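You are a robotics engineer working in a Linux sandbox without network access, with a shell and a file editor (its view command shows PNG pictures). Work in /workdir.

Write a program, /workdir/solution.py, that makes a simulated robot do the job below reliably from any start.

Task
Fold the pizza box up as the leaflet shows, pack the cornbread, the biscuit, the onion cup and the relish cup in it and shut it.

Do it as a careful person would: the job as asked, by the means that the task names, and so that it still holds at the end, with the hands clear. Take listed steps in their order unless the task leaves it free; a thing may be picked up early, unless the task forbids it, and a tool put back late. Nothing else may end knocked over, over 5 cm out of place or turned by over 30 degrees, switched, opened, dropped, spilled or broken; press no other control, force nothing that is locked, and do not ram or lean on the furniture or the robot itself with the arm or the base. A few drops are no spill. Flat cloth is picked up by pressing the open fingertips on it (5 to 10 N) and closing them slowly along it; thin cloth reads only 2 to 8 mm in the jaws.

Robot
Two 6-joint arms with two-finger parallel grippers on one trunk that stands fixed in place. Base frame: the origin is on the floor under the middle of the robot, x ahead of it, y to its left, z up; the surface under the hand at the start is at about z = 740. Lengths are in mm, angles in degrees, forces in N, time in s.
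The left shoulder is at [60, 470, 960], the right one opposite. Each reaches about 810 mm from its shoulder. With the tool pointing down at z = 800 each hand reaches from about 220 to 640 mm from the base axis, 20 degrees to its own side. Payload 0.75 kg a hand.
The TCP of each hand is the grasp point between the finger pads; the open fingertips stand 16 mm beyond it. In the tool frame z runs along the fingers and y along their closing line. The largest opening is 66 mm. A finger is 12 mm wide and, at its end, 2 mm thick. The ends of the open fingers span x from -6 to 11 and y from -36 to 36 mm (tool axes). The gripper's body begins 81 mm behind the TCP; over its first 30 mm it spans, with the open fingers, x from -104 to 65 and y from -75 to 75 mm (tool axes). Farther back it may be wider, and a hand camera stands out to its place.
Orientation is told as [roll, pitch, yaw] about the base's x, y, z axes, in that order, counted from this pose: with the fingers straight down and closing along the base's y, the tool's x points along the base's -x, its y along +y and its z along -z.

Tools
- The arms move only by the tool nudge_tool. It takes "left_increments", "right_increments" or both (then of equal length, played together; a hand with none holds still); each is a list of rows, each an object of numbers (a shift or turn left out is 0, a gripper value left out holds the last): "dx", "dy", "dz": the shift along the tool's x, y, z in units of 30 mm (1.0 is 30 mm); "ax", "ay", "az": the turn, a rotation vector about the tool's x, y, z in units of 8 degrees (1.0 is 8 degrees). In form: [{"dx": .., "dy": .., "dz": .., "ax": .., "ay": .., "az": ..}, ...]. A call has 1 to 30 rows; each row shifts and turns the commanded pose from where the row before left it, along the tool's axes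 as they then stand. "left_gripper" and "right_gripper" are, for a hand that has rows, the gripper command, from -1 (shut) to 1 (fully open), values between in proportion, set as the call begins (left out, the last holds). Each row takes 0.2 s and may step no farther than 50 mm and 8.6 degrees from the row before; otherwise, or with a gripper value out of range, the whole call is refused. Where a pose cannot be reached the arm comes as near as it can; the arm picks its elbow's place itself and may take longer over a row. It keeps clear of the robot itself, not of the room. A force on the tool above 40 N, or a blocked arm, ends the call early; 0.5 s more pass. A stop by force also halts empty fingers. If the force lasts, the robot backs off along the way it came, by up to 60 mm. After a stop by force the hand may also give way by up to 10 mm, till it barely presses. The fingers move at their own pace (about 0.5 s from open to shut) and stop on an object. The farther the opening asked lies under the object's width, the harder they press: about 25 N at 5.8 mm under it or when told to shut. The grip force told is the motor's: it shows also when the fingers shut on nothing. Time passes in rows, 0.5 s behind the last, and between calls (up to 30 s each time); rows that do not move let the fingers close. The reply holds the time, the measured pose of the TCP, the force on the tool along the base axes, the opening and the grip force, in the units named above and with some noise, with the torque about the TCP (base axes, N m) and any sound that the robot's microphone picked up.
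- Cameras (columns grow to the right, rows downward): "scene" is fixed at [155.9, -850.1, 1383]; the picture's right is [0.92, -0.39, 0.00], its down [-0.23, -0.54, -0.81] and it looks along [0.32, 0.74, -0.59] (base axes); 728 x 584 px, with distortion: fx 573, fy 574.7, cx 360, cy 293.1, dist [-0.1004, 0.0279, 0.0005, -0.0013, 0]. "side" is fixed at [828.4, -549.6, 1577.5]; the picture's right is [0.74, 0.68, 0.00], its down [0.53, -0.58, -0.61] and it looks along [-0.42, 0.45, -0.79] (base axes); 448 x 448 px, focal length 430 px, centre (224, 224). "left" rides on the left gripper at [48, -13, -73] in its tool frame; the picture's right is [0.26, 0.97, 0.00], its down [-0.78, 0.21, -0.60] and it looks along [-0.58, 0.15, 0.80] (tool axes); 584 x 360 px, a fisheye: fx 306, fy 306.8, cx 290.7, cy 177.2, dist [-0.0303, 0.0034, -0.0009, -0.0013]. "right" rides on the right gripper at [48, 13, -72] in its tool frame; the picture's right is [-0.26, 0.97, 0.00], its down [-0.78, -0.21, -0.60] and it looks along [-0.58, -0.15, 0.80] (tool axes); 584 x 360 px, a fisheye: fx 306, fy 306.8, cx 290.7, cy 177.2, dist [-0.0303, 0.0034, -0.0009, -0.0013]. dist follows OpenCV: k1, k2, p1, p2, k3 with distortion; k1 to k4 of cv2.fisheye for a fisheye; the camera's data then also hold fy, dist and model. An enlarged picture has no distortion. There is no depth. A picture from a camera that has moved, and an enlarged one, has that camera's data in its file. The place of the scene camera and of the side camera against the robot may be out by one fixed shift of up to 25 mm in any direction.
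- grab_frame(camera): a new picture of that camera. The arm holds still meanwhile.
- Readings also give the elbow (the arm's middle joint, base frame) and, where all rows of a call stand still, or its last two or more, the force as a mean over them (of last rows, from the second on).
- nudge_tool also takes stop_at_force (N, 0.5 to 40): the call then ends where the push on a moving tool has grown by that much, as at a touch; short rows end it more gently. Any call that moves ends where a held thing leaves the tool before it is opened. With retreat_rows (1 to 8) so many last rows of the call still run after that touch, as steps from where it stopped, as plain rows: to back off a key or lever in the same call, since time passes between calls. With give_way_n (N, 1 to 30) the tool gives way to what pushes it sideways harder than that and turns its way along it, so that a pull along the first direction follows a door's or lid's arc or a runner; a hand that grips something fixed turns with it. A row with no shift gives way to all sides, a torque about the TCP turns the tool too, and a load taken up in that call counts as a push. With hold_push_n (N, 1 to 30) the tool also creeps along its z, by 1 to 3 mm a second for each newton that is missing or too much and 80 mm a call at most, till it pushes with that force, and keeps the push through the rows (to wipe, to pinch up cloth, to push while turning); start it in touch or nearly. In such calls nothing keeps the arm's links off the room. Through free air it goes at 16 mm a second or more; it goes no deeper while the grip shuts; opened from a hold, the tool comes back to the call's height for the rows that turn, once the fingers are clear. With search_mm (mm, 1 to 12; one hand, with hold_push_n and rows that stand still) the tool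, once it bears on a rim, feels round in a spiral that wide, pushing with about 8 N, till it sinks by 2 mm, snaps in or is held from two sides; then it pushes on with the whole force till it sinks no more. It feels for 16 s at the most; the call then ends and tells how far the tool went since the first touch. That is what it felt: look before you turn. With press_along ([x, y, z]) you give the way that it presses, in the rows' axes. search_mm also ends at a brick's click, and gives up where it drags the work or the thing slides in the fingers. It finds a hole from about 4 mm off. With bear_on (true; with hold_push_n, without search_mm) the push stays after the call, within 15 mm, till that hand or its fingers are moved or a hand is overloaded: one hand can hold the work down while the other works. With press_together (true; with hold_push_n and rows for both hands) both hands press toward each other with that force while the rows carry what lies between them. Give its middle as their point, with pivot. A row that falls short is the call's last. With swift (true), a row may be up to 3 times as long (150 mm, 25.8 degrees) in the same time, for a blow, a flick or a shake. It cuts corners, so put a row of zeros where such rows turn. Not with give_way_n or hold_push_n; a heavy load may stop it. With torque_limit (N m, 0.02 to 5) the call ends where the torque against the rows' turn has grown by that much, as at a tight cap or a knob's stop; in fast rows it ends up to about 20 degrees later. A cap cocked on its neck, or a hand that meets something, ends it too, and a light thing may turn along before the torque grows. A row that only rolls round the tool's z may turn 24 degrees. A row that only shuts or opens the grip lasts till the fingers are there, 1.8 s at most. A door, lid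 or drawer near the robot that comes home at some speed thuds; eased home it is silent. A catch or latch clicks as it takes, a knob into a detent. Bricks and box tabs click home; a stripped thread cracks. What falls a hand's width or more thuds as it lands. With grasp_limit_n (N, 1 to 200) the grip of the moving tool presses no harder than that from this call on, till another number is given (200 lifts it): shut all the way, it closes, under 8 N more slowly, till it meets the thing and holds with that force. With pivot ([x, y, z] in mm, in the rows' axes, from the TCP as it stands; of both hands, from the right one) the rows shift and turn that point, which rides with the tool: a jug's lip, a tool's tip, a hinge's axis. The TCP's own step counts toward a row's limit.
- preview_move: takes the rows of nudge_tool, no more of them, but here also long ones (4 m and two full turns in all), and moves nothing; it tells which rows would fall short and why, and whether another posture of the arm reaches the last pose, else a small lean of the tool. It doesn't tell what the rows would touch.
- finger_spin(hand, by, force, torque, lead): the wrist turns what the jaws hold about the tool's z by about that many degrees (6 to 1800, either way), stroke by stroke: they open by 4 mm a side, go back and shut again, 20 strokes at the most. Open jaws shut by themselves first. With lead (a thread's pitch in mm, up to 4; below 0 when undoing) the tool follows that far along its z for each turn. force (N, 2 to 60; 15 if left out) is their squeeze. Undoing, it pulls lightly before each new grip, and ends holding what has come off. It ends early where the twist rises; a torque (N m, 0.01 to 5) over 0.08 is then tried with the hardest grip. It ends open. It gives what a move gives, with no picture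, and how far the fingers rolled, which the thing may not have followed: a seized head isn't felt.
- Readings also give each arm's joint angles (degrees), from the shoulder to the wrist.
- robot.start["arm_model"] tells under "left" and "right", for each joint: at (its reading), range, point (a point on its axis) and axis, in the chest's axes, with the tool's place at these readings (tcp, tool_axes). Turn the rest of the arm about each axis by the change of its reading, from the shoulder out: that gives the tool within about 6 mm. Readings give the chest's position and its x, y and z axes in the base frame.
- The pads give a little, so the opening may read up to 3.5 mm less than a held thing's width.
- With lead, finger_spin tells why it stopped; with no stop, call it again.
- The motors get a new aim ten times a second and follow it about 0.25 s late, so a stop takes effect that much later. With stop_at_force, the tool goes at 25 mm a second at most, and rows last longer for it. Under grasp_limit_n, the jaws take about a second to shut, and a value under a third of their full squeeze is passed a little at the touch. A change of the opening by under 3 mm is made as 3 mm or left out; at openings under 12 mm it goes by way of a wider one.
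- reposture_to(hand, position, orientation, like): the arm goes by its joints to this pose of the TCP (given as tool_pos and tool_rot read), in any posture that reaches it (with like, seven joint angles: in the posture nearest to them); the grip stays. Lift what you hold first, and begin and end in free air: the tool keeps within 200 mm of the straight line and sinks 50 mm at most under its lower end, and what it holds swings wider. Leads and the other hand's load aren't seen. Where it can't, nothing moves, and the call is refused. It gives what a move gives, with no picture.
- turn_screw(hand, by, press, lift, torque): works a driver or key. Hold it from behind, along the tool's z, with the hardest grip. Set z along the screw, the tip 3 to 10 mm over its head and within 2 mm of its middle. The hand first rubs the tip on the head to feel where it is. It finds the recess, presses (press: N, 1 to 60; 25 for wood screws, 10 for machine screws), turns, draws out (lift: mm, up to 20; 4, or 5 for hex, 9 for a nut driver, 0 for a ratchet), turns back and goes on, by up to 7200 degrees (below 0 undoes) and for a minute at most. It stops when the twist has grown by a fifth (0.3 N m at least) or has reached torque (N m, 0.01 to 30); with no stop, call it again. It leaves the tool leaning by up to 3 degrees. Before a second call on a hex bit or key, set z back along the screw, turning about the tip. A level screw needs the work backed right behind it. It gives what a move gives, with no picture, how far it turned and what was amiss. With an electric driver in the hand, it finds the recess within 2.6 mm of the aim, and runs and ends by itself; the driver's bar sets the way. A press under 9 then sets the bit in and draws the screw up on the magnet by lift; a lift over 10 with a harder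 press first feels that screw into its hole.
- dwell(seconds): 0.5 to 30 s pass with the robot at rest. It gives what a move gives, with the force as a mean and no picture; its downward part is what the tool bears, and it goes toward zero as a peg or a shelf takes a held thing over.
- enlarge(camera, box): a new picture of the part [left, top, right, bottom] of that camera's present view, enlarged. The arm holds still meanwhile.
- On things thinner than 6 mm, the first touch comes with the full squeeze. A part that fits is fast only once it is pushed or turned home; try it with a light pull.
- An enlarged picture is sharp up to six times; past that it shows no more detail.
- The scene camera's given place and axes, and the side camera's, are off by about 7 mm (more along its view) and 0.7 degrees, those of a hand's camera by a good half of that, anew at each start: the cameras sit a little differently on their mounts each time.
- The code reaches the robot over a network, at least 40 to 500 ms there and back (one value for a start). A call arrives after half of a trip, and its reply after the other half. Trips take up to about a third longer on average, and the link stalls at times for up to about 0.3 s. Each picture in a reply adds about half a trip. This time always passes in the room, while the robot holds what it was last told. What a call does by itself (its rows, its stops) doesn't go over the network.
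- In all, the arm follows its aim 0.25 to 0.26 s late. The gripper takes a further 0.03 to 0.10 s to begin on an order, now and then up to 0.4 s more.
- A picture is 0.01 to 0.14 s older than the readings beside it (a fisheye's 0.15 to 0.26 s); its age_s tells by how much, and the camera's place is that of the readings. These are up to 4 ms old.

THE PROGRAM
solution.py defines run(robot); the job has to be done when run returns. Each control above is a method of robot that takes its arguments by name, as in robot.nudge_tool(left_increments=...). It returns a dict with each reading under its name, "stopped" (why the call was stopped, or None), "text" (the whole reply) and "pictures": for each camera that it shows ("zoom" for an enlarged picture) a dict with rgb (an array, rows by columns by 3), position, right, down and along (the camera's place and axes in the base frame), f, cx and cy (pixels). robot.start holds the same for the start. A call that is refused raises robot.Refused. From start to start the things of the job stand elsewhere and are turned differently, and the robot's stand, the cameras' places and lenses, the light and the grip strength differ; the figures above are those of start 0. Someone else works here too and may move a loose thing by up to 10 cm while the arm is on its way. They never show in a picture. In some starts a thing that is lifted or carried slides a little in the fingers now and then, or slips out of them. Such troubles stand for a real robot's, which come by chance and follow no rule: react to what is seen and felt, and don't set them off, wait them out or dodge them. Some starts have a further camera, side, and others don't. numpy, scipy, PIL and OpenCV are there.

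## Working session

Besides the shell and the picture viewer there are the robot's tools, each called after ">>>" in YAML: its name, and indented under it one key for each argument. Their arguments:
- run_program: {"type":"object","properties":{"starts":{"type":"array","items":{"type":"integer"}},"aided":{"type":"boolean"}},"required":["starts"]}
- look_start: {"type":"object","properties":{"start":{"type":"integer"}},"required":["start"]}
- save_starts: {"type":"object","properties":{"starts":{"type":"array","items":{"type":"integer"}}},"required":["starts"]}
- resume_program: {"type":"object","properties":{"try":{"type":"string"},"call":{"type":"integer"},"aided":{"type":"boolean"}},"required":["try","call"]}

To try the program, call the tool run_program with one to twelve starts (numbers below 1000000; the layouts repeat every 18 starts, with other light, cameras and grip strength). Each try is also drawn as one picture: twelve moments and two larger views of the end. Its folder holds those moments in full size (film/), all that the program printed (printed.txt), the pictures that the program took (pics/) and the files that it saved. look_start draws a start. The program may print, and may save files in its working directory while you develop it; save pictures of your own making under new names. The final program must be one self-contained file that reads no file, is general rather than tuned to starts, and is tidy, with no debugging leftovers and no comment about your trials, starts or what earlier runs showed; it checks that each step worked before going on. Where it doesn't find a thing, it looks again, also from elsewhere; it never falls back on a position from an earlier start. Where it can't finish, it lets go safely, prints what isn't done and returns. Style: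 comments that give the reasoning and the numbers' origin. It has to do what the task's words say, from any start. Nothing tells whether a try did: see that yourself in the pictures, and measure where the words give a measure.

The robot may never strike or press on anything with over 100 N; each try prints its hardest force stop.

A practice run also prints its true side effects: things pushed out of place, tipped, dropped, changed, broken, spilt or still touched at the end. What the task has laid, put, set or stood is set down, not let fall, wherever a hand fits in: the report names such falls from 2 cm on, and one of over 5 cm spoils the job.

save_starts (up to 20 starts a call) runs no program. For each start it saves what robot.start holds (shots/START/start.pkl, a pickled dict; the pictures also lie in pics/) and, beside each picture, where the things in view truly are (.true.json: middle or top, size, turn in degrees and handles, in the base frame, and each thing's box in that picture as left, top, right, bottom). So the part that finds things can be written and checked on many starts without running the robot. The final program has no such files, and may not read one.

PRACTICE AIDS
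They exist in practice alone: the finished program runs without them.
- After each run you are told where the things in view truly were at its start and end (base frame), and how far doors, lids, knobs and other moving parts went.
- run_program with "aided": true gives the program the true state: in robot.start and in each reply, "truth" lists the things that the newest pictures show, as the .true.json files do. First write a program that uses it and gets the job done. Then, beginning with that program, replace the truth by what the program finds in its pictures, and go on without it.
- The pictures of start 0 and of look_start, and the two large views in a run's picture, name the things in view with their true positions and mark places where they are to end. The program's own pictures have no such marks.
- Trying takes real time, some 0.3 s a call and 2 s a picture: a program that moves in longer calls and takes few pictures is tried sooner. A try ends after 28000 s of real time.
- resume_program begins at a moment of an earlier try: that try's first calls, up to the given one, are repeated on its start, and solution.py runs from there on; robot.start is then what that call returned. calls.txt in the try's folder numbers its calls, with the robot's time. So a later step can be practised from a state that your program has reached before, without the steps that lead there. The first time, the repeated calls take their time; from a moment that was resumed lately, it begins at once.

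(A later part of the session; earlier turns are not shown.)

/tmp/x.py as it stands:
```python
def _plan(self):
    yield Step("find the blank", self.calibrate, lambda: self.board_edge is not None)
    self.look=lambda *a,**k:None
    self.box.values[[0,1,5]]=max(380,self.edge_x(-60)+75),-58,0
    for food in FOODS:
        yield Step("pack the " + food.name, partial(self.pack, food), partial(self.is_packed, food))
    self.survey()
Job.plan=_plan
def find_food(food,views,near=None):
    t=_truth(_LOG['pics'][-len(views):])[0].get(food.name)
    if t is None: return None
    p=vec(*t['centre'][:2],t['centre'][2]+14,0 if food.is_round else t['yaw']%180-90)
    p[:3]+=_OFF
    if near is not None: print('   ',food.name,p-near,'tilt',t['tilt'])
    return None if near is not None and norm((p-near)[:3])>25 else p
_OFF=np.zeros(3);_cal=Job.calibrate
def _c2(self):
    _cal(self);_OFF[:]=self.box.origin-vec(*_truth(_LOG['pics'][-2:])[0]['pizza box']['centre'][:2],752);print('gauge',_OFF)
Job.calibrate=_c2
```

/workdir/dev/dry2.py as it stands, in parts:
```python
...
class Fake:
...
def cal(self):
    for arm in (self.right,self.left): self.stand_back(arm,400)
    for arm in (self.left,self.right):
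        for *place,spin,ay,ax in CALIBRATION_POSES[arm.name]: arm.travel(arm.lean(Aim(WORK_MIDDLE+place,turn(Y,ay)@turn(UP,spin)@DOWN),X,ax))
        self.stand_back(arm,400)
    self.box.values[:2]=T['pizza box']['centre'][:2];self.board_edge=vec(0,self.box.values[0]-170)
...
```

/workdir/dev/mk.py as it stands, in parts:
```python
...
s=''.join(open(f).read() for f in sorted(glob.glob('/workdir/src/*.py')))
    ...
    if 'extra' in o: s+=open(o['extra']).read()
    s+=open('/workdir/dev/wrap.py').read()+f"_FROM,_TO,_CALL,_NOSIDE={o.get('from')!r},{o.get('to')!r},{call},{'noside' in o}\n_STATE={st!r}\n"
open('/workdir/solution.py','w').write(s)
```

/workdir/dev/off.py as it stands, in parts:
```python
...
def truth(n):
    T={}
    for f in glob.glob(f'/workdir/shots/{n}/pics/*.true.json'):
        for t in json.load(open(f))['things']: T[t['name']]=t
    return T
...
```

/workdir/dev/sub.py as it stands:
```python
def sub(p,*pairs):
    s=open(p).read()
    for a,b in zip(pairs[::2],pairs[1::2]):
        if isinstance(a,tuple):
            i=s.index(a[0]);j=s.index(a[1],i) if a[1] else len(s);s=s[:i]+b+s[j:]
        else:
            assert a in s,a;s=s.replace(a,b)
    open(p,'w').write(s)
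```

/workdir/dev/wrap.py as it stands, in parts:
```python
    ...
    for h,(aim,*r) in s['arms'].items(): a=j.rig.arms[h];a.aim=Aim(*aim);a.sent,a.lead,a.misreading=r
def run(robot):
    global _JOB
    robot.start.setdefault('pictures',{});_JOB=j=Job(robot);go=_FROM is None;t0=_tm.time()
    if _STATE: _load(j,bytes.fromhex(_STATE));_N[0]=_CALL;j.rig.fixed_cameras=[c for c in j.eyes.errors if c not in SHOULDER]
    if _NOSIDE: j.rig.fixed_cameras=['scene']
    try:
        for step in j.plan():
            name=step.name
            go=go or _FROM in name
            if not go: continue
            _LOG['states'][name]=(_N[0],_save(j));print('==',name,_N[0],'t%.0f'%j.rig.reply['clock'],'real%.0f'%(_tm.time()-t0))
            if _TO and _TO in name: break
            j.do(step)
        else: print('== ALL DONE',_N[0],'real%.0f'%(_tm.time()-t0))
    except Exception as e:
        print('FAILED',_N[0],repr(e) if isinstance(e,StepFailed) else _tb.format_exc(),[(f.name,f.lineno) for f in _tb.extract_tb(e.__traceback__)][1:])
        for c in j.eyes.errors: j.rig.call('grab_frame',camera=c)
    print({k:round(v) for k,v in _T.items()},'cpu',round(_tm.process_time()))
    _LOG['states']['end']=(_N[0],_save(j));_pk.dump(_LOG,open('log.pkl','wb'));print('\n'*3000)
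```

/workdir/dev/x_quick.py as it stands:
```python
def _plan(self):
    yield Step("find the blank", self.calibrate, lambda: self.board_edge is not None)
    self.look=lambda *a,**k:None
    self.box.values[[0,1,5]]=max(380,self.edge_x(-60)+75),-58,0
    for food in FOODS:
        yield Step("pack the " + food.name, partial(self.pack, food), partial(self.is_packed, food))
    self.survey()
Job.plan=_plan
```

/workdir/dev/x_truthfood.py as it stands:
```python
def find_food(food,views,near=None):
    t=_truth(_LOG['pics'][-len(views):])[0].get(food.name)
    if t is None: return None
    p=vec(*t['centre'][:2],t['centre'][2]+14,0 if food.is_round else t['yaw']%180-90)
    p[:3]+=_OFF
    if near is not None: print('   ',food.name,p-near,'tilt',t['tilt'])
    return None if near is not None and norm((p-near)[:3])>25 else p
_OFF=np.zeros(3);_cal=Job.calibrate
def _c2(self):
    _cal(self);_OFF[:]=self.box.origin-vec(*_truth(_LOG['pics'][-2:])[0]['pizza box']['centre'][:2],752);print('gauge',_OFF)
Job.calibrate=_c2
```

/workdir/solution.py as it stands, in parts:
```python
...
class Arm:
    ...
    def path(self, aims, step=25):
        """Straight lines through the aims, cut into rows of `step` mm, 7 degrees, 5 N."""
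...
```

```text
truly, at the start (base frame, mm): pizza box middle [447.0, -79.0, 753.0], turned 179.0 degrees; cornbread middle [336.0, 237.0, 770.0], turned -88.0 degrees; pizza box inside top [447.0, -80.0, 755.0], turned 179.0 degrees; biscuit middle [416.0, 235.0, 769.0], turned 89.0 degrees; onion cup middle [495.0, 234.0, 770.0], turned 89.0 degrees; relish cup middle [574.0, 232.0, 770.0], turned 89.0 degrees; pizza box right side middle [329.0, -76.0, 753.0], turned to 0.0 degrees (shut 90.0, open 0.0); pizza box right front ear middle [332.0, 46.0, 753.0], turned to -0.0 degrees (shut 90.0, open 0.0); pizza box front wall middle [450.0, 45.0, 753.0], turned to -0.0 degrees (shut 90.0, open 0.0); black packing board middle [447.0, -100.0, 746.0], turned -91.0 degrees; pizza box wall top middle [450.0, 74.0, 753.0], turned to -0.0 degrees (shut 90.0, open 0.0); pizza box right back ear middle [327.0, -199.0, 753.0], turned to 0.0 degrees (shut 90.0, open 0.0); pizza box inner wall middle [451.0, 104.0, 753.0], turned to 0.0 degrees (shut 90.0, open 0.0); sheet pan middle [454.0, 235.0, 757.0], turned -91.0 degrees; pizza box back wall middle [445.0, -202.0, 753.0], turned to -0.0 degrees (shut 90.0, open 0.0); pizza box left side middle [565.0, -81.0, 753.0], turned to 0.0 degrees (shut 90.0, open 0.0)
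truly, at the end (base frame, mm): pizza box middle [447.0, -79.0, 753.0], turned 179.0 degrees; cornbread middle [336.0, 237.0, 770.0], turned -88.0 degrees; pizza box inside top [447.0, -80.0, 755.0], turned 179.0 degrees; biscuit middle [416.0, 235.0, 769.0], turned 89.0 degrees; onion cup middle [495.0, 234.0, 770.0], turned 89.0 degrees; relish cup middle [574.0, 232.0, 770.0], turned 89.0 degrees; pizza box right lid wing middle [334.0, -321.0, 753.0], turned to 0.0 degrees (shut 90.0, open 0.0); pizza box lid middle [442.0, -320.0, 753.0], turned to 0.0 degrees (shut 90.0, open 0.0); pizza box inner wall middle [451.0, 104.0, 753.0], turned to 0.0 degrees (shut 90.0, open 0.0); sheet pan middle [454.0, 235.0, 757.0], turned -91.0 degrees; pizza box wall top middle [450.0, 74.0, 753.0], turned to -0.0 degrees (shut 90.0, open 0.0); pizza box right front ear middle [332.0, 46.0, 753.0], turned to -0.0 degrees (shut 90.0, open 0.0); pizza box right back ear middle [327.0, -199.0, 753.0], turned to 0.0 degrees (shut 90.0, open 0.0); pizza box lid flap middle [440.0, -433.0, 753.0], turned to 0.0 degrees (shut 90.0, open 0.0); pizza box back wall middle [445.0, -202.0, 753.0], turned to -0.0 degrees (shut 90.0, open 0.0); pizza box front wall middle [450.0, 45.0, 753.0], turned to -0.0 degrees (shut 90.0, open 0.0)
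truly, parts that move: pizza box right side turns from 90 (shut) to 0 (open) degrees: 0 at the start, 0 to 0 on the way, 0 at the end; pizza box right front ear turns from 90 (shut) to 0 (open) degrees: -0 at the start, -0 to -0 on the way, -0 at the end; pizza box front wall turns from 90 (shut) to 0 (open) degrees: -0 at the start, -0 to -0 on the way, -0 at the end; pizza box wall top turns from 90 (shut) to 0 (open) degrees: -0 at the start, -0 to -0 on the way, -0 at the end; pizza box right back ear turns from 90 (shut) to 0 (open) degrees: 0 at the start, 0 to 0 on the way, 0 at the end; pizza box inner wall turns from 90 (shut) to 0 (open) degrees: 0 at the start, 0 to 0 on the way, 0 at the end; pizza box back wall turns from 90 (shut) to 0 (open) degrees: -0 at the start, -0 to -0 on the way, -0 at the end; pizza box left side turns from 90 (shut) to 0 (open) degrees: 0 at the start, 0 to 0 on the way, 0 at the end
== find the blank 0 t0 real0
gauge [1.4 2.3 1.8]
64 m0.96 [448.2 -76.9  -1. ] [447.0, -79.0] -1.0 
FAILED 64 Traceback (most recent call last):
  File "solution.py", line 1654, in run
    _LOG['states'][name]=(_N[0],_save(j));print('==',name,_N[0],'t%.0f'%j.rig.reply['clock'],'real%.0f'%(_tm.time()-t0))
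                                ~~~~~^^^
  File "solution.py", line 1640, in _save
    return _pk.dumps(dict(errors=j.eyes.errors,box=None if j.box is None else j.box.values,arms={h:(tuple(a.aim),a.sent,a.lead,a.misreading) for h,a in j.rig.arms.items()},places={f.name:p for f,p in j.places.items()},rest={k:v for k,v in vars(j).items() if k not in('rig','left','right','eyes','box','places')}))
           ~~~~~~~~~^^^^^^^^^^^^^^^^^^^^^^^^^^^^^^^^^^^^^^^^^^^^^^^^^^^^^^^^^^^^^^^^^^^^^^^^^^^^^^^^^^^^^^^^^^^^^^^^^^^^^^^^^^^^^^^^^^^^^^^^^^^^^^^^^^^^^^^^^^^^^^^^^^^^^^^^^^^^^^^^^^^^^^^^^^^^^^^^^^^^^^^^^^^^^^^^^^^^^^^^^^^^^^^^^^^^^^^^^^^^^^^^^^^^^^^^^^^^^^^^^^^^^^^^^^^^^^^^^^^^^^^^^^^^^^^^^^^^^^^^^^^^^^^^^^^^^
AttributeError: Can't get local object '_plan.<locals>.<lambda>'
 [('_save', 1640)]
{'nudge_tool': 43, 'dwell': 15, 'left': 15, 'right': 13, 'scene': 5, 'side': 2} cpu 7
Traceback (most recent call last):
  File "solution.py", line 1662, in run
    _LOG['states']['end']=(_N[0],_save(j));_pk.dump(_LOG,open('log.pkl','wb'));print('\n'*3000)
                                 ~~~~~^^^
  File "solution.py", line 1640, in _save
    return _pk.dumps(dict(errors=j.eyes.errors,box=None if j.box is None else j.box.values,arms={h:(tuple(a.aim),a.sent,a.lead,a.misreading) for h,a in j.rig.arms.items()},places={f.name:p for f,p in j.places.items()},rest={k:v for k,v in vars(j).items() if k not in('rig','left','right','eyes','box','places')}))
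           ~~~~~~~~~^^^^^^^^^^^^^^^^^^^^^^^^^^^^^^^^^^^^^^^^^^^^^^^^^^^^^^^^^^^^^^^^^^^^^^^^^^^^^^^^^^^^^^^^^^^^^^^^^^^^^^^^^^^^^^^^^^^^^^^^^^^^^^^^^^^^^^^^^^^^^^^^^^^^^^^^^^^^^^^^^^^^^^^^^^^^^^^^^^^^^^^^^^^^^^^^^^^^^^^^^^^^^^^^^^^^^^^^^^^^^^^^^^^^^^^^^^^^^^^^^^^^^^^^^^^^^^^^^^^^^^^^^^^^^^^^^^^^^^^^^^^^^^^^^^^^^
AttributeError: Can't get local object '_plan.<locals>.<lambda>'

start 13: the program crashed; ended at 98 s after 68 calls; force stops 0; side effects: none; picture: runs/059_start13/film.png
truly, at the start (base frame, mm): pizza box middle [444.0, -143.0, 754.0], turned -180.0 degrees; cornbread middle [326.0, 169.0, 770.0], turned -87.0 degrees; pizza box inside top [444.0, -145.0, 755.0], turned -180.0 degrees; biscuit middle [405.0, 174.0, 769.0], turned 89.0 degrees; onion cup middle [482.0, 194.0, 770.0], turned 78.0 degrees; relish cup middle [533.0, 170.0, 774.0], turned 80.0 degrees; sheet pan middle [422.0, 199.0, 757.0], turned -84.0 degrees; pizza box inner wall middle [443.0, 39.0, 753.0], turned to 0.0 degrees (shut 90.0, open 0.0); pizza box right front ear middle [326.0, -21.0, 754.0], turned to -0.0 degrees (shut 90.0, open 0.0); pizza box right side middle [326.0, -144.0, 754.0], turned to 0.0 degrees (shut 90.0, open 0.0); pizza box wall top middle [444.0, 10.0, 754.0], turned to 0.0 degrees (shut 90.0, open 0.0); pizza box front wall middle [444.0, -20.0, 754.0], turned to -0.0 degrees (shut 90.0, open 0.0); pizza box right back ear middle [326.0, -266.0, 753.0], turned to 0.0 degrees (shut 90.0, open 0.0); black packing board middle [444.0, -165.0, 746.0], turned -90.0 degrees; pizza box back wall middle [444.0, -267.0, 753.0], turned to 0.0 degrees (shut 90.0, open 0.0); pizza box left front ear middle [562.0, -21.0, 754.0], turned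 to -0.0 degrees (shut 90.0, open 0.0)
truly, at the end (base frame, mm): pizza box middle [444.0, -143.0, 754.0], turned -180.0 degrees; cornbread middle [326.0, 169.0, 770.0], turned -87.0 degrees; pizza box inside top [444.0, -145.0, 755.0], turned -180.0 degrees; biscuit middle [405.0, 174.0, 769.0], turned 89.0 degrees; onion cup middle [482.0, 194.0, 770.0], turned 78.0 degrees; relish cup middle [533.0, 170.0, 774.0], turned 80.0 degrees; pizza box right lid wing middle [336.0, -388.0, 753.0], turned to 0.0 degrees (shut 90.0, open 0.0); pizza box lid middle [444.0, -385.0, 753.0], turned to -0.0 degrees (shut 90.0, open 0.0); pizza box inner wall middle [443.0, 39.0, 753.0], turned to 0.0 degrees (shut 90.0, open 0.0); sheet pan middle [422.0, 199.0, 757.0], turned -84.0 degrees; pizza box wall top middle [444.0, 10.0, 754.0], turned to 0.0 degrees (shut 90.0, open 0.0); pizza box right front ear middle [326.0, -21.0, 754.0], turned to -0.0 degrees (shut 90.0, open 0.0); pizza box right back ear middle [326.0, -266.0, 753.0], turned to 0.0 degrees (shut 90.0, open 0.0); pizza box lid flap middle [444.0, -498.0, 753.0], turned to 0.0 degrees (shut 90.0, open 0.0); pizza box front wall middle [444.0, -20.0, 754.0], turned to -0.0 degrees (shut 90.0, open 0.0); pizza box back wall middle [444.0, -267.0, 753.0], turned to 0.0 degrees (shut 90.0, open 0.0)
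truly, parts that move: pizza box inner wall turns from 90 (shut) to 0 (open) degrees: 0 at the start, 0 to 0 on the way, 0 at the end; pizza box right front ear turns from 90 (shut) to 0 (open) degrees: -0 at the start, -0 to -0 on the way, -0 at the end; pizza box right side turns from 90 (shut) to 0 (open) degrees: 0 at the start, 0 to 0 on the way, 0 at the end; pizza box wall top turns from 90 (shut) to 0 (open) degrees: 0 at the start, 0 to 0 on the way, 0 at the end; pizza box front wall turns from 90 (shut) to 0 (open) degrees: -0 at the start, -0 to -0 on the way, -0 at the end; pizza box right back ear turns from 90 (shut) to 0 (open) degrees: 0 at the start, 0 to 0 on the way, 0 at the end; pizza box back wall turns from 90 (shut) to 0 (open) degrees: 0 at the start, 0 to 0 on the way, 0 at the end; pizza box left front ear turns from 90 (shut) to 0 (open) degrees: -0 at the start, -0 to -0 on the way, -0 at the end
== find the blank 0 t0 real0
gauge [ 1.5 -5.  -0.7]
64 m0.97 [ 445.5 -148.    -0.6] [444.0, -143.0] 0.0 
FAILED 64 Traceback (most recent call last):
  File "solution.py", line 1654, in run
    _LOG['states'][name]=(_N[0],_save(j));print('==',name,_N[0],'t%.0f'%j.rig.reply['clock'],'real%.0f'%(_tm.time()-t0))
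                                ~~~~~^^^
  File "solution.py", line 1640, in _save
    return _pk.dumps(dict(errors=j.eyes.errors,box=None if j.box is None else j.box.values,arms={h:(tuple(a.aim),a.sent,a.lead,a.misreading) for h,a in j.rig.arms.items()},places={f.name:p for f,p in j.places.items()},rest={k:v for k,v in vars(j).items() if k not in('rig','left','right','eyes','box','places')}))
           ~~~~~~~~~^^^^^^^^^^^^^^^^^^^^^^^^^^^^^^^^^^^^^^^^^^^^^^^^^^^^^^^^^^^^^^^^^^^^^^^^^^^^^^^^^^^^^^^^^^^^^^^^^^^^^^^^^^^^^^^^^^^^^^^^^^^^^^^^^^^^^^^^^^^^^^^^^^^^^^^^^^^^^^^^^^^^^^^^^^^^^^^^^^^^^^^^^^^^^^^^^^^^^^^^^^^^^^^^^^^^^^^^^^^^^^^^^^^^^^^^^^^^^^^^^^^^^^^^^^^^^^^^^^^^^^^^^^^^^^^^^^^^^^^^^^^^^^^^^^^^^
AttributeError: Can't get local object '_plan.<locals>.<lambda>'
 [('_save', 1640)]
{'nudge_tool': 41, 'dwell': 15, 'left': 12, 'right': 10, 'scene': 3, 'side': 2} cpu 7
Traceback (most recent call last):
  File "solution.py", line 1662, in run
    _LOG['states']['end']=(_N[0],_save(j));_pk.dump(_LOG,open('log.pkl','wb'));print('\n'*3000)
                                 ~~~~~^^^
  File "solution.py", line 1640, in _save
    return _pk.dumps(dict(errors=j.eyes.errors,box=None if j.box is None else j.box.values,arms={h:(tuple(a.aim),a.sent,a.lead,a.misreading) for h,a in j.rig.arms.items()},places={f.name:p for f,p in j.places.items()},rest={k:v for k,v in vars(j).items() if k not in('rig','left','right','eyes','box','places')}))
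           ~~~~~~~~~^^^^^^^^^^^^^^^^^^^^^^^^^^^^^^^^^^^^^^^^^^^^^^^^^^^^^^^^^^^^^^^^^^^^^^^^^^^^^^^^^^^^^^^^^^^^^^^^^^^^^^^^^^^^^^^^^^^^^^^^^^^^^^^^^^^^^^^^^^^^^^^^^^^^^^^^^^^^^^^^^^^^^^^^^^^^^^^^^^^^^^^^^^^^^^^^^^^^^^^^^^^^^^^^^^^^^^^^^^^^^^^^^^^^^^^^^^^^^^^^^^^^^^^^^^^^^^^^^^^^^^^^^^^^^^^^^^^^^^^^^^^^^^^^^^^^^
AttributeError: Can't get local object '_plan.<locals>.<lambda>'

start 14: the program crashed; ended at 89 s after 68 calls; force stops 0; side effects: none; picture: runs/059_start14/film.png
truly, at the start (base frame, mm): pizza box middle [441.0, -165.0, 753.0], turned 179.0 degrees; cornbread middle [328.0, 150.0, 766.0], turned -88.0 degrees; pizza box inside top [441.0, -167.0, 755.0], turned 179.0 degrees; biscuit middle [408.0, 149.0, 765.0], turned 89.0 degrees; onion cup middle [488.0, 168.0, 770.0], turned 89.0 degrees; relish cup middle [565.0, 165.0, 770.0], turned 89.0 degrees; sheet pan middle [460.0, 214.0, 757.0], turned 50.0 degrees; pizza box inner wall middle [444.0, 18.0, 753.0], turned to 0.0 degrees (shut 90.0, open 0.0); pizza box right side middle [323.0, -163.0, 753.0], turned to 0.0 degrees (shut 90.0, open 0.0); pizza box right front ear middle [325.0, -41.0, 753.0], turned to -0.0 degrees (shut 90.0, open 0.0); pizza box wall top middle [443.0, -12.0, 753.0], turned to -0.0 degrees (shut 90.0, open 0.0); pizza box front wall middle [443.0, -42.0, 753.0], turned to -0.0 degrees (shut 90.0, open 0.0); pizza box right back ear middle [321.0, -286.0, 753.0], turned to 0.0 degrees (shut 90.0, open 0.0); black packing board middle [440.0, -187.0, 746.0], turned -91.0 degrees; pizza box back wall middle [439.0, -288.0, 753.0], turned to -0.0 degrees (shut 90.0, open 0.0); pizza box left front ear middle [561.0, -44.0, 753.0], turned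 to -0.0 degrees (shut 90.0, open 0.0)
truly, at the end (base frame, mm): pizza box middle [441.0, -165.0, 753.0], turned 179.0 degrees; cornbread middle [328.0, 150.0, 766.0], turned -88.0 degrees; pizza box inside top [441.0, -167.0, 755.0], turned 179.0 degrees; biscuit middle [408.0, 149.0, 765.0], turned 89.0 degrees; onion cup middle [488.0, 168.0, 770.0], turned 89.0 degrees; relish cup middle [565.0, 165.0, 770.0], turned 89.0 degrees; pizza box right lid wing middle [329.0, -408.0, 753.0], turned to 0.0 degrees (shut 90.0, open 0.0); pizza box lid middle [437.0, -406.0, 753.0], turned to 0.0 degrees (shut 90.0, open 0.0); pizza box inner wall middle [444.0, 18.0, 753.0], turned to 0.0 degrees (shut 90.0, open 0.0); pizza box wall top middle [443.0, -12.0, 753.0], turned to -0.0 degrees (shut 90.0, open 0.0); pizza box right front ear middle [325.0, -41.0, 753.0], turned to -0.0 degrees (shut 90.0, open 0.0); pizza box lid flap middle [435.0, -520.0, 753.0], turned to 0.0 degrees (shut 90.0, open 0.0); pizza box right back ear middle [321.0, -286.0, 753.0], turned to 0.0 degrees (shut 90.0, open 0.0); pizza box front wall middle [443.0, -42.0, 753.0], turned to -0.0 degrees (shut 90.0, open 0.0); pizza box back wall middle [439.0, -288.0, 753.0], turned to -0.0 degrees (shut 90.0, open 0.0); sheet pan middle [460.0, 214.0, 757.0], turned 50.0 degrees
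truly, parts that move: pizza box inner wall turns from 90 (shut) to 0 (open) degrees: 0 at the start, 0 to 0 on the way, 0 at the end; pizza box right side turns from 90 (shut) to 0 (open) degrees: 0 at the start, 0 to 0 on the way, 0 at the end; pizza box right front ear turns from 90 (shut) to 0 (open) degrees: -0 at the start, -0 to -0 on the way, -0 at the end; pizza box wall top turns from 90 (shut) to 0 (open) degrees: -0 at the start, -0 to -0 on the way, -0 at the end; pizza box front wall turns from 90 (shut) to 0 (open) degrees: -0 at the start, -0 to -0 on the way, -0 at the end; pizza box right back ear turns from 90 (shut) to 0 (open) degrees: 0 at the start, 0 to 0 on the way, 0 at the end; pizza box back wall turns from 90 (shut) to 0 (open) degrees: -0 at the start, -0 to -0 on the way, -0 at the end; pizza box left front ear turns from 90 (shut) to 0 (open) degrees: -0 at the start, -0 to -0 on the way, -0 at the end
== find the blank 0 t0 real0
gauge [ 1.1 -0.3  0.2]
64 m0.96 [ 441.9 -165.2   -1. ] [441.0, -165.0] -1.0 
FAILED 64 Traceback (most recent call last):
  File "solution.py", line 1654, in run
    _LOG['states'][name]=(_N[0],_save(j));print('==',name,_N[0],'t%.0f'%j.rig.reply['clock'],'real%.0f'%(_tm.time()-t0))
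                                ~~~~~^^^
  File "solution.py", line 1640, in _save
    return _pk.dumps(dict(errors=j.eyes.errors,box=None if j.box is None else j.box.values,arms={h:(tuple(a.aim),a.sent,a.lead,a.misreading) for h,a in j.rig.arms.items()},places={f.name:p for f,p in j.places.items()},rest={k:v for k,v in vars(j).items() if k not in('rig','left','right','eyes','box','places')}))
           ~~~~~~~~~^^^^^^^^^^^^^^^^^^^^^^^^^^^^^^^^^^^^^^^^^^^^^^^^^^^^^^^^^^^^^^^^^^^^^^^^^^^^^^^^^^^^^^^^^^^^^^^^^^^^^^^^^^^^^^^^^^^^^^^^^^^^^^^^^^^^^^^^^^^^^^^^^^^^^^^^^^^^^^^^^^^^^^^^^^^^^^^^^^^^^^^^^^^^^^^^^^^^^^^^^^^^^^^^^^^^^^^^^^^^^^^^^^^^^^^^^^^^^^^^^^^^^^^^^^^^^^^^^^^^^^^^^^^^^^^^^^^^^^^^^^^^^^^^^^^^^
AttributeError: Can't get local object '_plan.<locals>.<lambda>'
 [('_save', 1640)]
{'nudge_tool': 40, 'dwell': 13, 'left': 11, 'right': 11, 'scene': 3, 'side': 2} cpu 7
Traceback (most recent call last):
  File "solution.py", line 1662, in run
    _LOG['states']['end']=(_N[0],_save(j));_pk.dump(_LOG,open('log.pkl','wb'));print('\n'*3000)
                                 ~~~~~^^^
  File "solution.py", line 1640, in _save
    return _pk.dumps(dict(errors=j.eyes.errors,box=None if j.box is None else j.box.values,arms={h:(tuple(a.aim),a.sent,a.lead,a.misreading) for h,a in j.rig.arms.items()},places={f.name:p for f,p in j.places.items()},rest={k:v for k,v in vars(j).items() if k not in('rig','left','right','eyes','box','places')}))
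           ~~~~~~~~~^^^^^^^^^^^^^^^^^^^^^^^^^^^^^^^^^^^^^^^^^^^^^^^^^^^^^^^^^^^^^^^^^^^^^^^^^^^^^^^^^^^^^^^^^^^^^^^^^^^^^^^^^^^^^^^^^^^^^^^^^^^^^^^^^^^^^^^^^^^^^^^^^^^^^^^^^^^^^^^^^^^^^^^^^^^^^^^^^^^^^^^^^^^^^^^^^^^^^^^^^^^^^^^^^^^^^^^^^^^^^^^^^^^^^^^^^^^^^^^^^^^^^^^^^^^^^^^^^^^^^^^^^^^^^^^^^^^^^^^^^^^^^^^^^^^^^
AttributeError: Can't get local object '_plan.<locals>.<lambda>'

start 15: the program crashed; ended at 118 s after 68 calls; force stops 0; side effects: none; picture: runs/059_start15/film.png
truly, at the start (base frame, mm): pizza box middle [448.0, -87.0, 753.0], turned 179.0 degrees; cornbread middle [340.0, 233.0, 774.0], turned -83.0 degrees; pizza box inside top [448.0, -89.0, 755.0], turned 179.0 degrees; biscuit middle [417.0, 227.0, 769.0], turned 89.0 degrees; onion cup middle [493.0, 226.0, 770.0], turned 92.0 degrees; relish cup middle [543.0, 232.0, 770.0], turned 69.0 degrees; sheet pan middle [435.0, 245.0, 757.0], turned 75.0 degrees; pizza box inner wall middle [452.0, 96.0, 753.0], turned to 0.0 degrees (shut 90.0, open 0.0); pizza box right side middle [329.0, -84.0, 753.0], turned to -0.0 degrees (shut 90.0, open 0.0); pizza box wall top middle [451.0, 66.0, 753.0], turned to 0.0 degrees (shut 90.0, open 0.0); pizza box right back ear middle [327.0, -207.0, 753.0], turned to 0.0 degrees (shut 90.0, open 0.0); pizza box right front ear middle [332.0, 38.0, 753.0], turned to 0.0 degrees (shut 90.0, open 0.0); pizza box front wall middle [450.0, 36.0, 753.0], turned to 0.0 degrees (shut 90.0, open 0.0); black packing board middle [447.0, -109.0, 746.0], turned -91.0 degrees; pizza box back wall middle [445.0, -210.0, 753.0], turned to -0.0 degrees (shut 90.0, open 0.0); pizza box left front ear middle [568.0, 33.0, 753.0], turned to -0.0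 degrees (shut 90.0, open 0.0)
truly, at the end (base frame, mm): pizza box middle [448.0, -87.0, 753.0], turned 179.0 degrees; cornbread middle [340.0, 233.0, 774.0], turned -83.0 degrees; pizza box inside top [448.0, -89.0, 755.0], turned 179.0 degrees; biscuit middle [417.0, 227.0, 769.0], turned 89.0 degrees; onion cup middle [493.0, 226.0, 770.0], turned 92.0 degrees; relish cup middle [543.0, 232.0, 770.0], turned 69.0 degrees; pizza box right lid wing middle [334.0, -329.0, 753.0], turned to 0.0 degrees (shut 90.0, open 0.0); pizza box lid middle [442.0, -328.0, 753.0], turned to 0.0 degrees (shut 90.0, open 0.0); pizza box inner wall middle [452.0, 96.0, 753.0], turned to 0.0 degrees (shut 90.0, open 0.0); sheet pan middle [435.0, 245.0, 757.0], turned 75.0 degrees; pizza box right front ear middle [332.0, 38.0, 753.0], turned to 0.0 degrees (shut 90.0, open 0.0); pizza box wall top middle [451.0, 66.0, 753.0], turned to 0.0 degrees (shut 90.0, open 0.0); pizza box lid flap middle [439.0, -441.0, 753.0], turned to 0.0 degrees (shut 90.0, open 0.0); pizza box right back ear middle [327.0, -207.0, 753.0], turned to 0.0 degrees (shut 90.0, open 0.0); pizza box back wall middle [445.0, -210.0, 753.0], turned to -0.0 degrees (shut 90.0, open 0.0); pizza box front wall middle [450.0, 36.0, 753.0], turned to 0.0 degrees (shut 90.0, open 0.0)
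truly, parts that move: pizza box inner wall turns from 90 (shut) to 0 (open) degrees: 0 at the start, 0 to 0 on the way, 0 at the end; pizza box right side turns from 90 (shut) to 0 (open) degrees: -0 at the start, -0 to -0 on the way, -0 at the end; pizza box wall top turns from 90 (shut) to 0 (open) degrees: 0 at the start, 0 to 0 on the way, 0 at the end; pizza box right back ear turns from 90 (shut) to 0 (open) degrees: 0 at the start, 0 to 0 on the way, 0 at the end; pizza box right front ear turns from 90 (shut) to 0 (open) degrees: 0 at the start, 0 to 0 on the way, 0 at the end; pizza box front wall turns from 90 (shut) to 0 (open) degrees: 0 at the start, 0 to 0 on the way, 0 at the end; pizza box back wall turns from 90 (shut) to 0 (open) degrees: -0 at the start, -0 to -0 on the way, -0 at the end; pizza box left front ear turns from 90 (shut) to 0 (open) degrees: -0 at the start, -0 to -0 on the way, -0 at the end
== find the blank 0 t0 real0
gauge [ 0.9 -1.3  1.3]
64 m0.97 [448.8 -88.3  -1.7] [448.0, -87.0] -1.0 
FAILED 64 Traceback (most recent call last):
  File "solution.py", line 1654, in run
    _LOG['states'][name]=(_N[0],_save(j));print('==',name,_N[0],'t%.0f'%j.rig.reply['clock'],'real%.0f'%(_tm.time()-t0))
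                                ~~~~~^^^
  File "solution.py", line 1640, in _save
    return _pk.dumps(dict(errors=j.eyes.errors,box=None if j.box is None else j.box.values,arms={h:(tuple(a.aim),a.sent,a.lead,a.misreading) for h,a in j.rig.arms.items()},places={f.name:p for f,p in j.places.items()},rest={k:v for k,v in vars(j).items() if k not in('rig','left','right','eyes','box','places')}))
           ~~~~~~~~~^^^^^^^^^^^^^^^^^^^^^^^^^^^^^^^^^^^^^^^^^^^^^^^^^^^^^^^^^^^^^^^^^^^^^^^^^^^^^^^^^^^^^^^^^^^^^^^^^^^^^^^^^^^^^^^^^^^^^^^^^^^^^^^^^^^^^^^^^^^^^^^^^^^^^^^^^^^^^^^^^^^^^^^^^^^^^^^^^^^^^^^^^^^^^^^^^^^^^^^^^^^^^^^^^^^^^^^^^^^^^^^^^^^^^^^^^^^^^^^^^^^^^^^^^^^^^^^^^^^^^^^^^^^^^^^^^^^^^^^^^^^^^^^^^^^^^
AttributeError: Can't get local object '_plan.<locals>.<lambda>'
 [('_save', 1640)]
{'nudge_tool': 45, 'dwell': 18, 'left': 15, 'right': 15, 'scene': 5, 'side': 2} cpu 7
Traceback (most recent call last):
  File "solution.py", line 1662, in run
    _LOG['states']['end']=(_N[0],_save(j));_pk.dump(_LOG,open('log.pkl','wb'));print('\n'*3000)
                                 ~~~~~^^^
  File "solution.py", line 1640, in _save
    return _pk.dumps(dict(errors=j.eyes.errors,box=None if j.box is None else j.box.values,arms={h:(tuple(a.aim),a.sent,a.lead,a.misreading) for h,a in j.rig.arms.items()},places={f.name:p for f,p in j.places.items()},rest={k:v for k,v in vars(j).items() if k not in('rig','left','right','eyes','box','places')}))
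           ~~~~~~~~~^^^^^^^^^^^^^^^^^^^^^^^^^^^^^^^^^^^^^^^^^^^^^^^^^^^^^^^^^^^^^^^^^^^^^^^^^^^^^^^^^^^^^^^^^^^^^^^^^^^^^^^^^^^^^^^^^^^^^^^^^^^^^^^^^^^^^^^^^^^^^^^^^^^^^^^^^^^^^^^^^^^^^^^^^^^^^^^^^^^^^^^^^^^^^^^^^^^^^^^^^^^^^^^^^^^^^^^^^^^^^^^^^^^^^^^^^^^^^^^^^^^^^^^^^^^^^^^^^^^^^^^^^^^^^^^^^^^^^^^^^^^^^^^^^^^^^
AttributeError: Can't get local object '_plan.<locals>.<lambda>'

start 16: the program crashed; ended at 95 s after 68 calls; force stops 0; side effects: none; picture: runs/059_start16/film.png
truly, at the start (base frame, mm): pizza box middle [447.0, -47.0, 753.0], turned -179.0 degrees; cornbread middle [324.0, 264.0, 766.0], turned -86.0 degrees; pizza box inside top [447.0, -49.0, 755.0], turned -179.0 degrees; biscuit middle [404.0, 266.0, 765.0], turned 91.0 degrees; onion cup middle [485.0, 271.0, 775.0], turned 92.0 degrees; relish cup middle [562.0, 268.0, 770.0], turned 91.0 degrees; pizza box right side middle [329.0, -49.0, 753.0], turned to -0.0 degrees (shut 90.0, open 0.0); sheet pan middle [483.0, 325.0, 757.0], turned -119.0 degrees; pizza box right front ear middle [327.0, 74.0, 753.0], turned to 0.0 degrees (shut 90.0, open 0.0); black packing board middle [447.0, -69.0, 746.0], turned -89.0 degrees; pizza box front wall middle [445.0, 76.0, 753.0], turned to 0.0 degrees (shut 90.0, open 0.0); pizza box right back ear middle [330.0, -171.0, 753.0], turned to 0.0 degrees (shut 90.0, open 0.0); pizza box wall top middle [444.0, 106.0, 753.0], turned to 0.0 degrees (shut 90.0, open 0.0); pizza box back wall middle [448.0, -170.0, 753.0], turned to -0.0 degrees (shut 90.0, open 0.0); pizza box inner wall middle [444.0, 135.0, 753.0], turned to 0.0 degrees (shut 90.0, open 0.0); pizza box left side middle [565.0, -45.0, 753.0], turned to -0.0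 degrees (shut 90.0, open 0.0)
truly, at the end (base frame, mm): pizza box middle [447.0, -47.0, 753.0], turned -179.0 degrees; cornbread middle [324.0, 264.0, 766.0], turned -86.0 degrees; pizza box inside top [447.0, -49.0, 755.0], turned -179.0 degrees; biscuit middle [404.0, 266.0, 765.0], turned 91.0 degrees; onion cup middle [485.0, 271.0, 775.0], turned 92.0 degrees; relish cup middle [562.0, 268.0, 770.0], turned 91.0 degrees; pizza box right lid wing middle [342.0, -294.0, 753.0], turned to 0.0 degrees (shut 90.0, open 0.0); pizza box lid middle [450.0, -288.0, 753.0], turned to 0.0 degrees (shut 90.0, open 0.0); pizza box inner wall middle [444.0, 135.0, 753.0], turned to 0.0 degrees (shut 90.0, open 0.0); pizza box wall top middle [444.0, 106.0, 753.0], turned to 0.0 degrees (shut 90.0, open 0.0); pizza box right back ear middle [330.0, -171.0, 753.0], turned to 0.0 degrees (shut 90.0, open 0.0); pizza box right front ear middle [327.0, 74.0, 753.0], turned to 0.0 degrees (shut 90.0, open 0.0); pizza box lid flap middle [452.0, -402.0, 753.0], turned to 0.0 degrees (shut 90.0, open 0.0); pizza box back wall middle [448.0, -170.0, 753.0], turned to -0.0 degrees (shut 90.0, open 0.0); pizza box front wall middle [445.0, 76.0, 753.0], turned to 0.0 degrees (shut 90.0, open 0.0); sheet pan middle [483.0, 325.0, 757.0], turned -119.0 degrees
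truly, parts that move: pizza box right side turns from 90 (shut) to 0 (open) degrees: -0 at the start, -0 to -0 on the way, -0 at the end; pizza box right front ear turns from 90 (shut) to 0 (open) degrees: 0 at the start, 0 to 0 on the way, 0 at the end; pizza box front wall turns from 90 (shut) to 0 (open) degrees: 0 at the start, 0 to 0 on the way, 0 at the end; pizza box right back ear turns from 90 (shut) to 0 (open) degrees: 0 at the start, 0 to 0 on the way, 0 at the end; pizza box wall top turns from 90 (shut) to 0 (open) degrees: 0 at the start, 0 to 0 on the way, 0 at the end; pizza box back wall turns from 90 (shut) to 0 (open) degrees: -0 at the start, -0 to -0 on the way, -0 at the end; pizza box inner wall turns from 90 (shut) to 0 (open) degrees: 0 at the start, 0 to 0 on the way, 0 at the end; pizza box left side turns from 90 (shut) to 0 (open) degrees: -0 at the start, -0 to -0 on the way, -0 at the end
== find the blank 0 t0 real0
gauge [ 2.4 -2.2 -0.2]
64 m0.97 [449.3 -48.6   0.4] [447.0, -47.0] 1.0 
FAILED 64 Traceback (most recent call last):
  File "solution.py", line 1654, in run
    _LOG['states'][name]=(_N[0],_save(j));print('==',name,_N[0],'t%.0f'%j.rig.reply['clock'],'real%.0f'%(_tm.time()-t0))
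                                ~~~~~^^^
  File "solution.py", line 1640, in _save
    return _pk.dumps(dict(errors=j.eyes.errors,box=None if j.box is None else j.box.values,arms={h:(tuple(a.aim),a.sent,a.lead,a.misreading) for h,a in j.rig.arms.items()},places={f.name:p for f,p in j.places.items()},rest={k:v for k,v in vars(j).items() if k not in('rig','left','right','eyes','box','places')}))
           ~~~~~~~~~^^^^^^^^^^^^^^^^^^^^^^^^^^^^^^^^^^^^^^^^^^^^^^^^^^^^^^^^^^^^^^^^^^^^^^^^^^^^^^^^^^^^^^^^^^^^^^^^^^^^^^^^^^^^^^^^^^^^^^^^^^^^^^^^^^^^^^^^^^^^^^^^^^^^^^^^^^^^^^^^^^^^^^^^^^^^^^^^^^^^^^^^^^^^^^^^^^^^^^^^^^^^^^^^^^^^^^^^^^^^^^^^^^^^^^^^^^^^^^^^^^^^^^^^^^^^^^^^^^^^^^^^^^^^^^^^^^^^^^^^^^^^^^^^^^^^^
AttributeError: Can't get local object '_plan.<locals>.<lambda>'
 [('_save', 1640)]
{'nudge_tool': 41, 'dwell': 16, 'left': 11, 'right': 15, 'scene': 4, 'side': 2} cpu 8
Traceback (most recent call last):
  File "solution.py", line 1662, in run
    _LOG['states']['end']=(_N[0],_save(j));_pk.dump(_LOG,open('log.pkl','wb'));print('\n'*3000)
                                 ~~~~~^^^
  File "solution.py", line 1640, in _save
    return _pk.dumps(dict(errors=j.eyes.errors,box=None if j.box is None else j.box.values,arms={h:(tuple(a.aim),a.sent,a.lead,a.misreading) for h,a in j.rig.arms.items()},places={f.name:p for f,p in j.places.items()},rest={k:v for k,v in vars(j).items() if k not in('rig','left','right','eyes','box','places')}))
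           ~~~~~~~~~^^^^^^^^^^^^^^^^^^^^^^^^^^^^^^^^^^^^^^^^^^^^^^^^^^^^^^^^^^^^^^^^^^^^^^^^^^^^^^^^^^^^^^^^^^^^^^^^^^^^^^^^^^^^^^^^^^^^^^^^^^^^^^^^^^^^^^^^^^^^^^^^^^^^^^^^^^^^^^^^^^^^^^^^^^^^^^^^^^^^^^^^^^^^^^^^^^^^^^^^^^^^^^^^^^^^^^^^^^^^^^^^^^^^^^^^^^^^^^^^^^^^^^^^^^^^^^^^^^^^^^^^^^^^^^^^^^^^^^^^^^^^^^^^^^^^^
AttributeError: Can't get local object '_plan.<locals>.<lambda>'

start 17: the program crashed; ended at 87 s after 68 calls; force stops 0; side effects: none; picture: runs/059_start17/film.png
truly, at the start (base frame, mm): pizza box middle [440.0, -195.0, 753.0], turned -180.0 degrees; cornbread middle [319.0, 116.0, 766.0], turned -88.0 degrees; pizza box inside top [440.0, -197.0, 755.0], turned -180.0 degrees; biscuit middle [399.0, 137.0, 775.0], turned 90.0 degrees; onion cup middle [483.0, 164.0, 770.0], turned 83.0 degrees; relish cup middle [550.0, 137.0, 773.0], turned 84.0 degrees; pizza box right front ear middle [321.0, -73.0, 753.0], turned to -0.0 degrees (shut 90.0, open 0.0); pizza box right side middle [321.0, -196.0, 753.0], turned to 0.0 degrees (shut 90.0, open 0.0); pizza box front wall middle [439.0, -72.0, 753.0], turned to -0.0 degrees (shut 90.0, open 0.0); pizza box wall top middle [438.0, -42.0, 753.0], turned to 0.0 degrees (shut 90.0, open 0.0); pizza box inner wall middle [438.0, -12.0, 753.0], turned to 0.0 degrees (shut 90.0, open 0.0); black packing board middle [440.0, -217.0, 746.0], turned -90.0 degrees; sheet pan middle [418.0, 188.0, 757.0], turned 79.0 degrees; pizza box right back ear middle [322.0, -318.0, 753.0], turned to 0.0 degrees (shut 90.0, open 0.0); pizza box back wall middle [440.0, -318.0, 753.0], turned to 0.0 degrees (shut 90.0, open 0.0); pizza box left front ear middle [557.0, -72.0, 753.0], turned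 to -0.0 degrees (shut 90.0, open 0.0)
truly, at the end (base frame, mm): pizza box middle [440.0, -195.0, 753.0], turned -180.0 degrees; cornbread middle [319.0, 116.0, 766.0], turned -88.0 degrees; pizza box inside top [440.0, -197.0, 755.0], turned -180.0 degrees; biscuit middle [399.0, 137.0, 775.0], turned 90.0 degrees; onion cup middle [483.0, 164.0, 770.0], turned 83.0 degrees; relish cup middle [550.0, 137.0, 773.0], turned 84.0 degrees; pizza box right lid wing middle [333.0, -441.0, 753.0], turned to -0.0 degrees (shut 90.0, open 0.0); pizza box lid middle [441.0, -436.0, 753.0], turned to -0.0 degrees (shut 90.0, open 0.0); pizza box inner wall middle [438.0, -12.0, 753.0], turned to 0.0 degrees (shut 90.0, open 0.0); pizza box wall top middle [438.0, -42.0, 753.0], turned to 0.0 degrees (shut 90.0, open 0.0); pizza box right front ear middle [321.0, -73.0, 753.0], turned to -0.0 degrees (shut 90.0, open 0.0); pizza box right back ear middle [322.0, -318.0, 753.0], turned to 0.0 degrees (shut 90.0, open 0.0); pizza box front wall middle [439.0, -72.0, 753.0], turned to -0.0 degrees (shut 90.0, open 0.0); pizza box lid flap middle [442.0, -550.0, 753.0], turned to 0.0 degrees (shut 90.0, open 0.0); pizza box back wall middle [440.0, -318.0, 753.0], turned to 0.0 degrees (shut 90.0, open 0.0); sheet pan middle [418.0, 188.0, 757.0], turned 79.0 degrees
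truly, parts that move: pizza box right front ear turns from 90 (shut) to 0 (open) degrees: -0 at the start, -0 to -0 on the way, -0 at the end; pizza box right side turns from 90 (shut) to 0 (open) degrees: 0 at the start, 0 to 0 on the way, 0 at the end; pizza box front wall turns from 90 (shut) to 0 (open) degrees: -0 at the start, -0 to -0 on the way, -0 at the end; pizza box wall top turns from 90 (shut) to 0 (open) degrees: 0 at the start, 0 to 0 on the way, 0 at the end; pizza box inner wall turns from 90 (shut) to 0 (open) degrees: 0 at the start, 0 to 0 on the way, 0 at the end; pizza box right back ear turns from 90 (shut) to 0 (open) degrees: 0 at the start, 0 to 0 on the way, 0 at the end; pizza box back wall turns from 90 (shut) to 0 (open) degrees: 0 at the start, 0 to 0 on the way, 0 at the end; pizza box left front ear turns from 90 (shut) to 0 (open) degrees: -0 at the start, -0 to -0 on the way, -0 at the end
== find the blank 0 t0 real0
gauge [-0.2  2.1  0.6]
64 m0.96 [ 440.  -193.1    0.5] [440.0, -195.0] 0.0 
FAILED 64 Traceback (most recent call last):
  File "solution.py", line 1654, in run
    _LOG['states'][name]=(_N[0],_save(j));print('==',name,_N[0],'t%.0f'%j.rig.reply['clock'],'real%.0f'%(_tm.time()-t0))
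                                ~~~~~^^^
  File "solution.py", line 1640, in _save
    return _pk.dumps(dict(errors=j.eyes.errors,box=None if j.box is None else j.box.values,arms={h:(tuple(a.aim),a.sent,a.lead,a.misreading) for h,a in j.rig.arms.items()},places={f.name:p for f,p in j.places.items()},rest={k:v for k,v in vars(j).items() if k not in('rig','left','right','eyes','box','places')}))
           ~~~~~~~~~^^^^^^^^^^^^^^^^^^^^^^^^^^^^^^^^^^^^^^^^^^^^^^^^^^^^^^^^^^^^^^^^^^^^^^^^^^^^^^^^^^^^^^^^^^^^^^^^^^^^^^^^^^^^^^^^^^^^^^^^^^^^^^^^^^^^^^^^^^^^^^^^^^^^^^^^^^^^^^^^^^^^^^^^^^^^^^^^^^^^^^^^^^^^^^^^^^^^^^^^^^^^^^^^^^^^^^^^^^^^^^^^^^^^^^^^^^^^^^^^^^^^^^^^^^^^^^^^^^^^^^^^^^^^^^^^^^^^^^^^^^^^^^^^^^^^^
AttributeError: Can't get local object '_plan.<locals>.<lambda>'
 [('_save', 1640)]
{'nudge_tool': 39, 'dwell': 13, 'left': 12, 'right': 11, 'scene': 3, 'side': 2} cpu 7
Traceback (most recent call last):
  File "solution.py", line 1662, in run
    _LOG['states']['end']=(_N[0],_save(j));_pk.dump(_LOG,open('log.pkl','wb'));print('\n'*3000)
                                 ~~~~~^^^
  File "solution.py", line 1640, in _save
    return _pk.dumps(dict(errors=j.eyes.errors,box=None if j.box is None else j.box.values,arms={h:(tuple(a.aim),a.sent,a.lead,a.misreading) for h,a in j.rig.arms.items()},places={f.name:p for f,p in j.places.items()},rest={k:v for k,v in vars(j).items() if k not in('rig','left','right','eyes','box','places')}))
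           ~~~~~~~~~^^^^^^^^^^^^^^^^^^^^^^^^^^^^^^^^^^^^^^^^^^^^^^^^^^^^^^^^^^^^^^^^^^^^^^^^^^^^^^^^^^^^^^^^^^^^^^^^^^^^^^^^^^^^^^^^^^^^^^^^^^^^^^^^^^^^^^^^^^^^^^^^^^^^^^^^^^^^^^^^^^^^^^^^^^^^^^^^^^^^^^^^^^^^^^^^^^^^^^^^^^^^^^^^^^^^^^^^^^^^^^^^^^^^^^^^^^^^^^^^^^^^^^^^^^^^^^^^^^^^^^^^^^^^^^^^^^^^^^^^^^^^^^^^^^^^^
AttributeError: Can't get local object '_plan.<locals>.<lambda>'
```

```bash
cd /workdir && cat > /tmp/ed.py <<'EOF'
import sys;sys.path.insert(0,'dev')
from sub import sub
sub('dev/x_quick.py',"self.look=lambda *a,**k:None","Job.look=lambda *a,**k:None")
sub('dev/wrap.py',"def run(robot):\n","def run(robot):\n    try: _run(robot)\n    except Exception as e: print('WRAPPER',repr(e))\n    print('\\n'*3000)\ndef _run(robot):\n",
";print('\\n'*3000)","","repr(e) if isinstance(e,StepFailed) else _tb.format_exc()","repr(e)")
EOF
python3 /tmp/ed.py; cat dev/x_quick.py dev/x_truthfood.py > /tmp/x.py; python3 dev/mk.py extra=/tmp/x.py; tail -25 solution.py | cut -c1-160
cat > dev/drywrap.py <<'EOF'
"""runs the built solution.py (with wrapper) on the kinematic fake"""
import sys,os;n=sys.argv[1];sys.argv=sys.argv[:1]
exec(open('/workdir/dev/dry2.py').read())
os.chdir('/tmp');G={'__name__':'x'};exec(compile(open('/workdir/solution.py').read(),'solution.py','exec'),G)
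T=truth(n);F=Fake(n);K=G['Job']
def cal2(s):
    global J;J=s;F.c={h:a.sent for h,a in s.rig.arms.items()};s.rig.clicks=2;cal(s)
K.calibrate=cal2;K.look=K.wait_until=lambda *a,**k:None
Fake.grab_frame=lambda s,camera:dict(pictures=s.start['pictures'],truth=list(T.values()),text='',stopped=None)
G['run'](F)
EOF
python3 dev/drywrap.py 3 | grep -v '^$' | cut -c1-200 | head -20
```

```text
def run(robot):
    try: _run(robot)
    except Exception as e: print('WRAPPER',repr(e))
    print('\n'*3000)
def _run(robot):
    global _JOB
    robot.start.setdefault('pictures',{});_JOB=j=Job(robot);go=_FROM is None;t0=_tm.time()
    if _STATE: _load(j,bytes.fromhex(_STATE));_N[0]=_CALL;j.rig.fixed_cameras=[c for c in j.eyes.errors if c not in SHOULDER]
    if _NOSIDE: j.rig.fixed_cameras=['scene']
    try:
        for step in j.plan():
            name=step.name
            go=go or _FROM in name
            if not go: continue
            _LOG['states'][name]=(_N[0],_save(j));print('==',name,_N[0],'t%.0f'%j.rig.reply['clock'],'real%.0f'%(_tm.time()-t0))
            if _TO and _TO in name: break
            j.do(step)
        else: print('== ALL DONE',_N[0],'real%.0f'%(_tm.time()-t0))
    except Exception as e:
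        print('FAILED',_N[0],repr(e),[(f.name,f.lineno) for f in _tb.extract_tb(e.__traceback__)][1:])
        for c in j.eyes.errors: j.rig.call('grab_frame',camera=c)
    print({k:round(v) for k,v in _T.items()},'cpu',round(_tm.process_time()))
    _LOG['states']['end']=(_N[0],_save(j));_pk.dump(_LOG,open('log.pkl','wb'))
_FROM,_TO,_CALL,_NOSIDE=None,None,0,False
_STATE=''
== find the blank 0 t0 real0
== pack the cornbread 23 t0 real2
    cornbread [0. 0. 0. 0.] tilt 10
    cornbread [-18. 272.   3.   4.] tilt 10
Trouble (pack the cornbread): the cornbread is not where it was
    cornbread [0. 0. 0. 0.] tilt 10
    cornbread [-18. 272.   3.   4.] tilt 10
Trouble (pack the cornbread): the cornbread is not where it was
    cornbread [0. 0. 0. 0.] tilt 10
    cornbread [-18. 272.   3.   4.] tilt 10
Trouble (pack the cornbread): the cornbread is not where it was
FAILED 131 StepFailed('could not pack the cornbread') [('do', 1583)]
{'nudge_tool': 2, 'dwell': 0, 'left': 0, 'scene': 0, 'side': 0, 'right': 0} cpu 4
```

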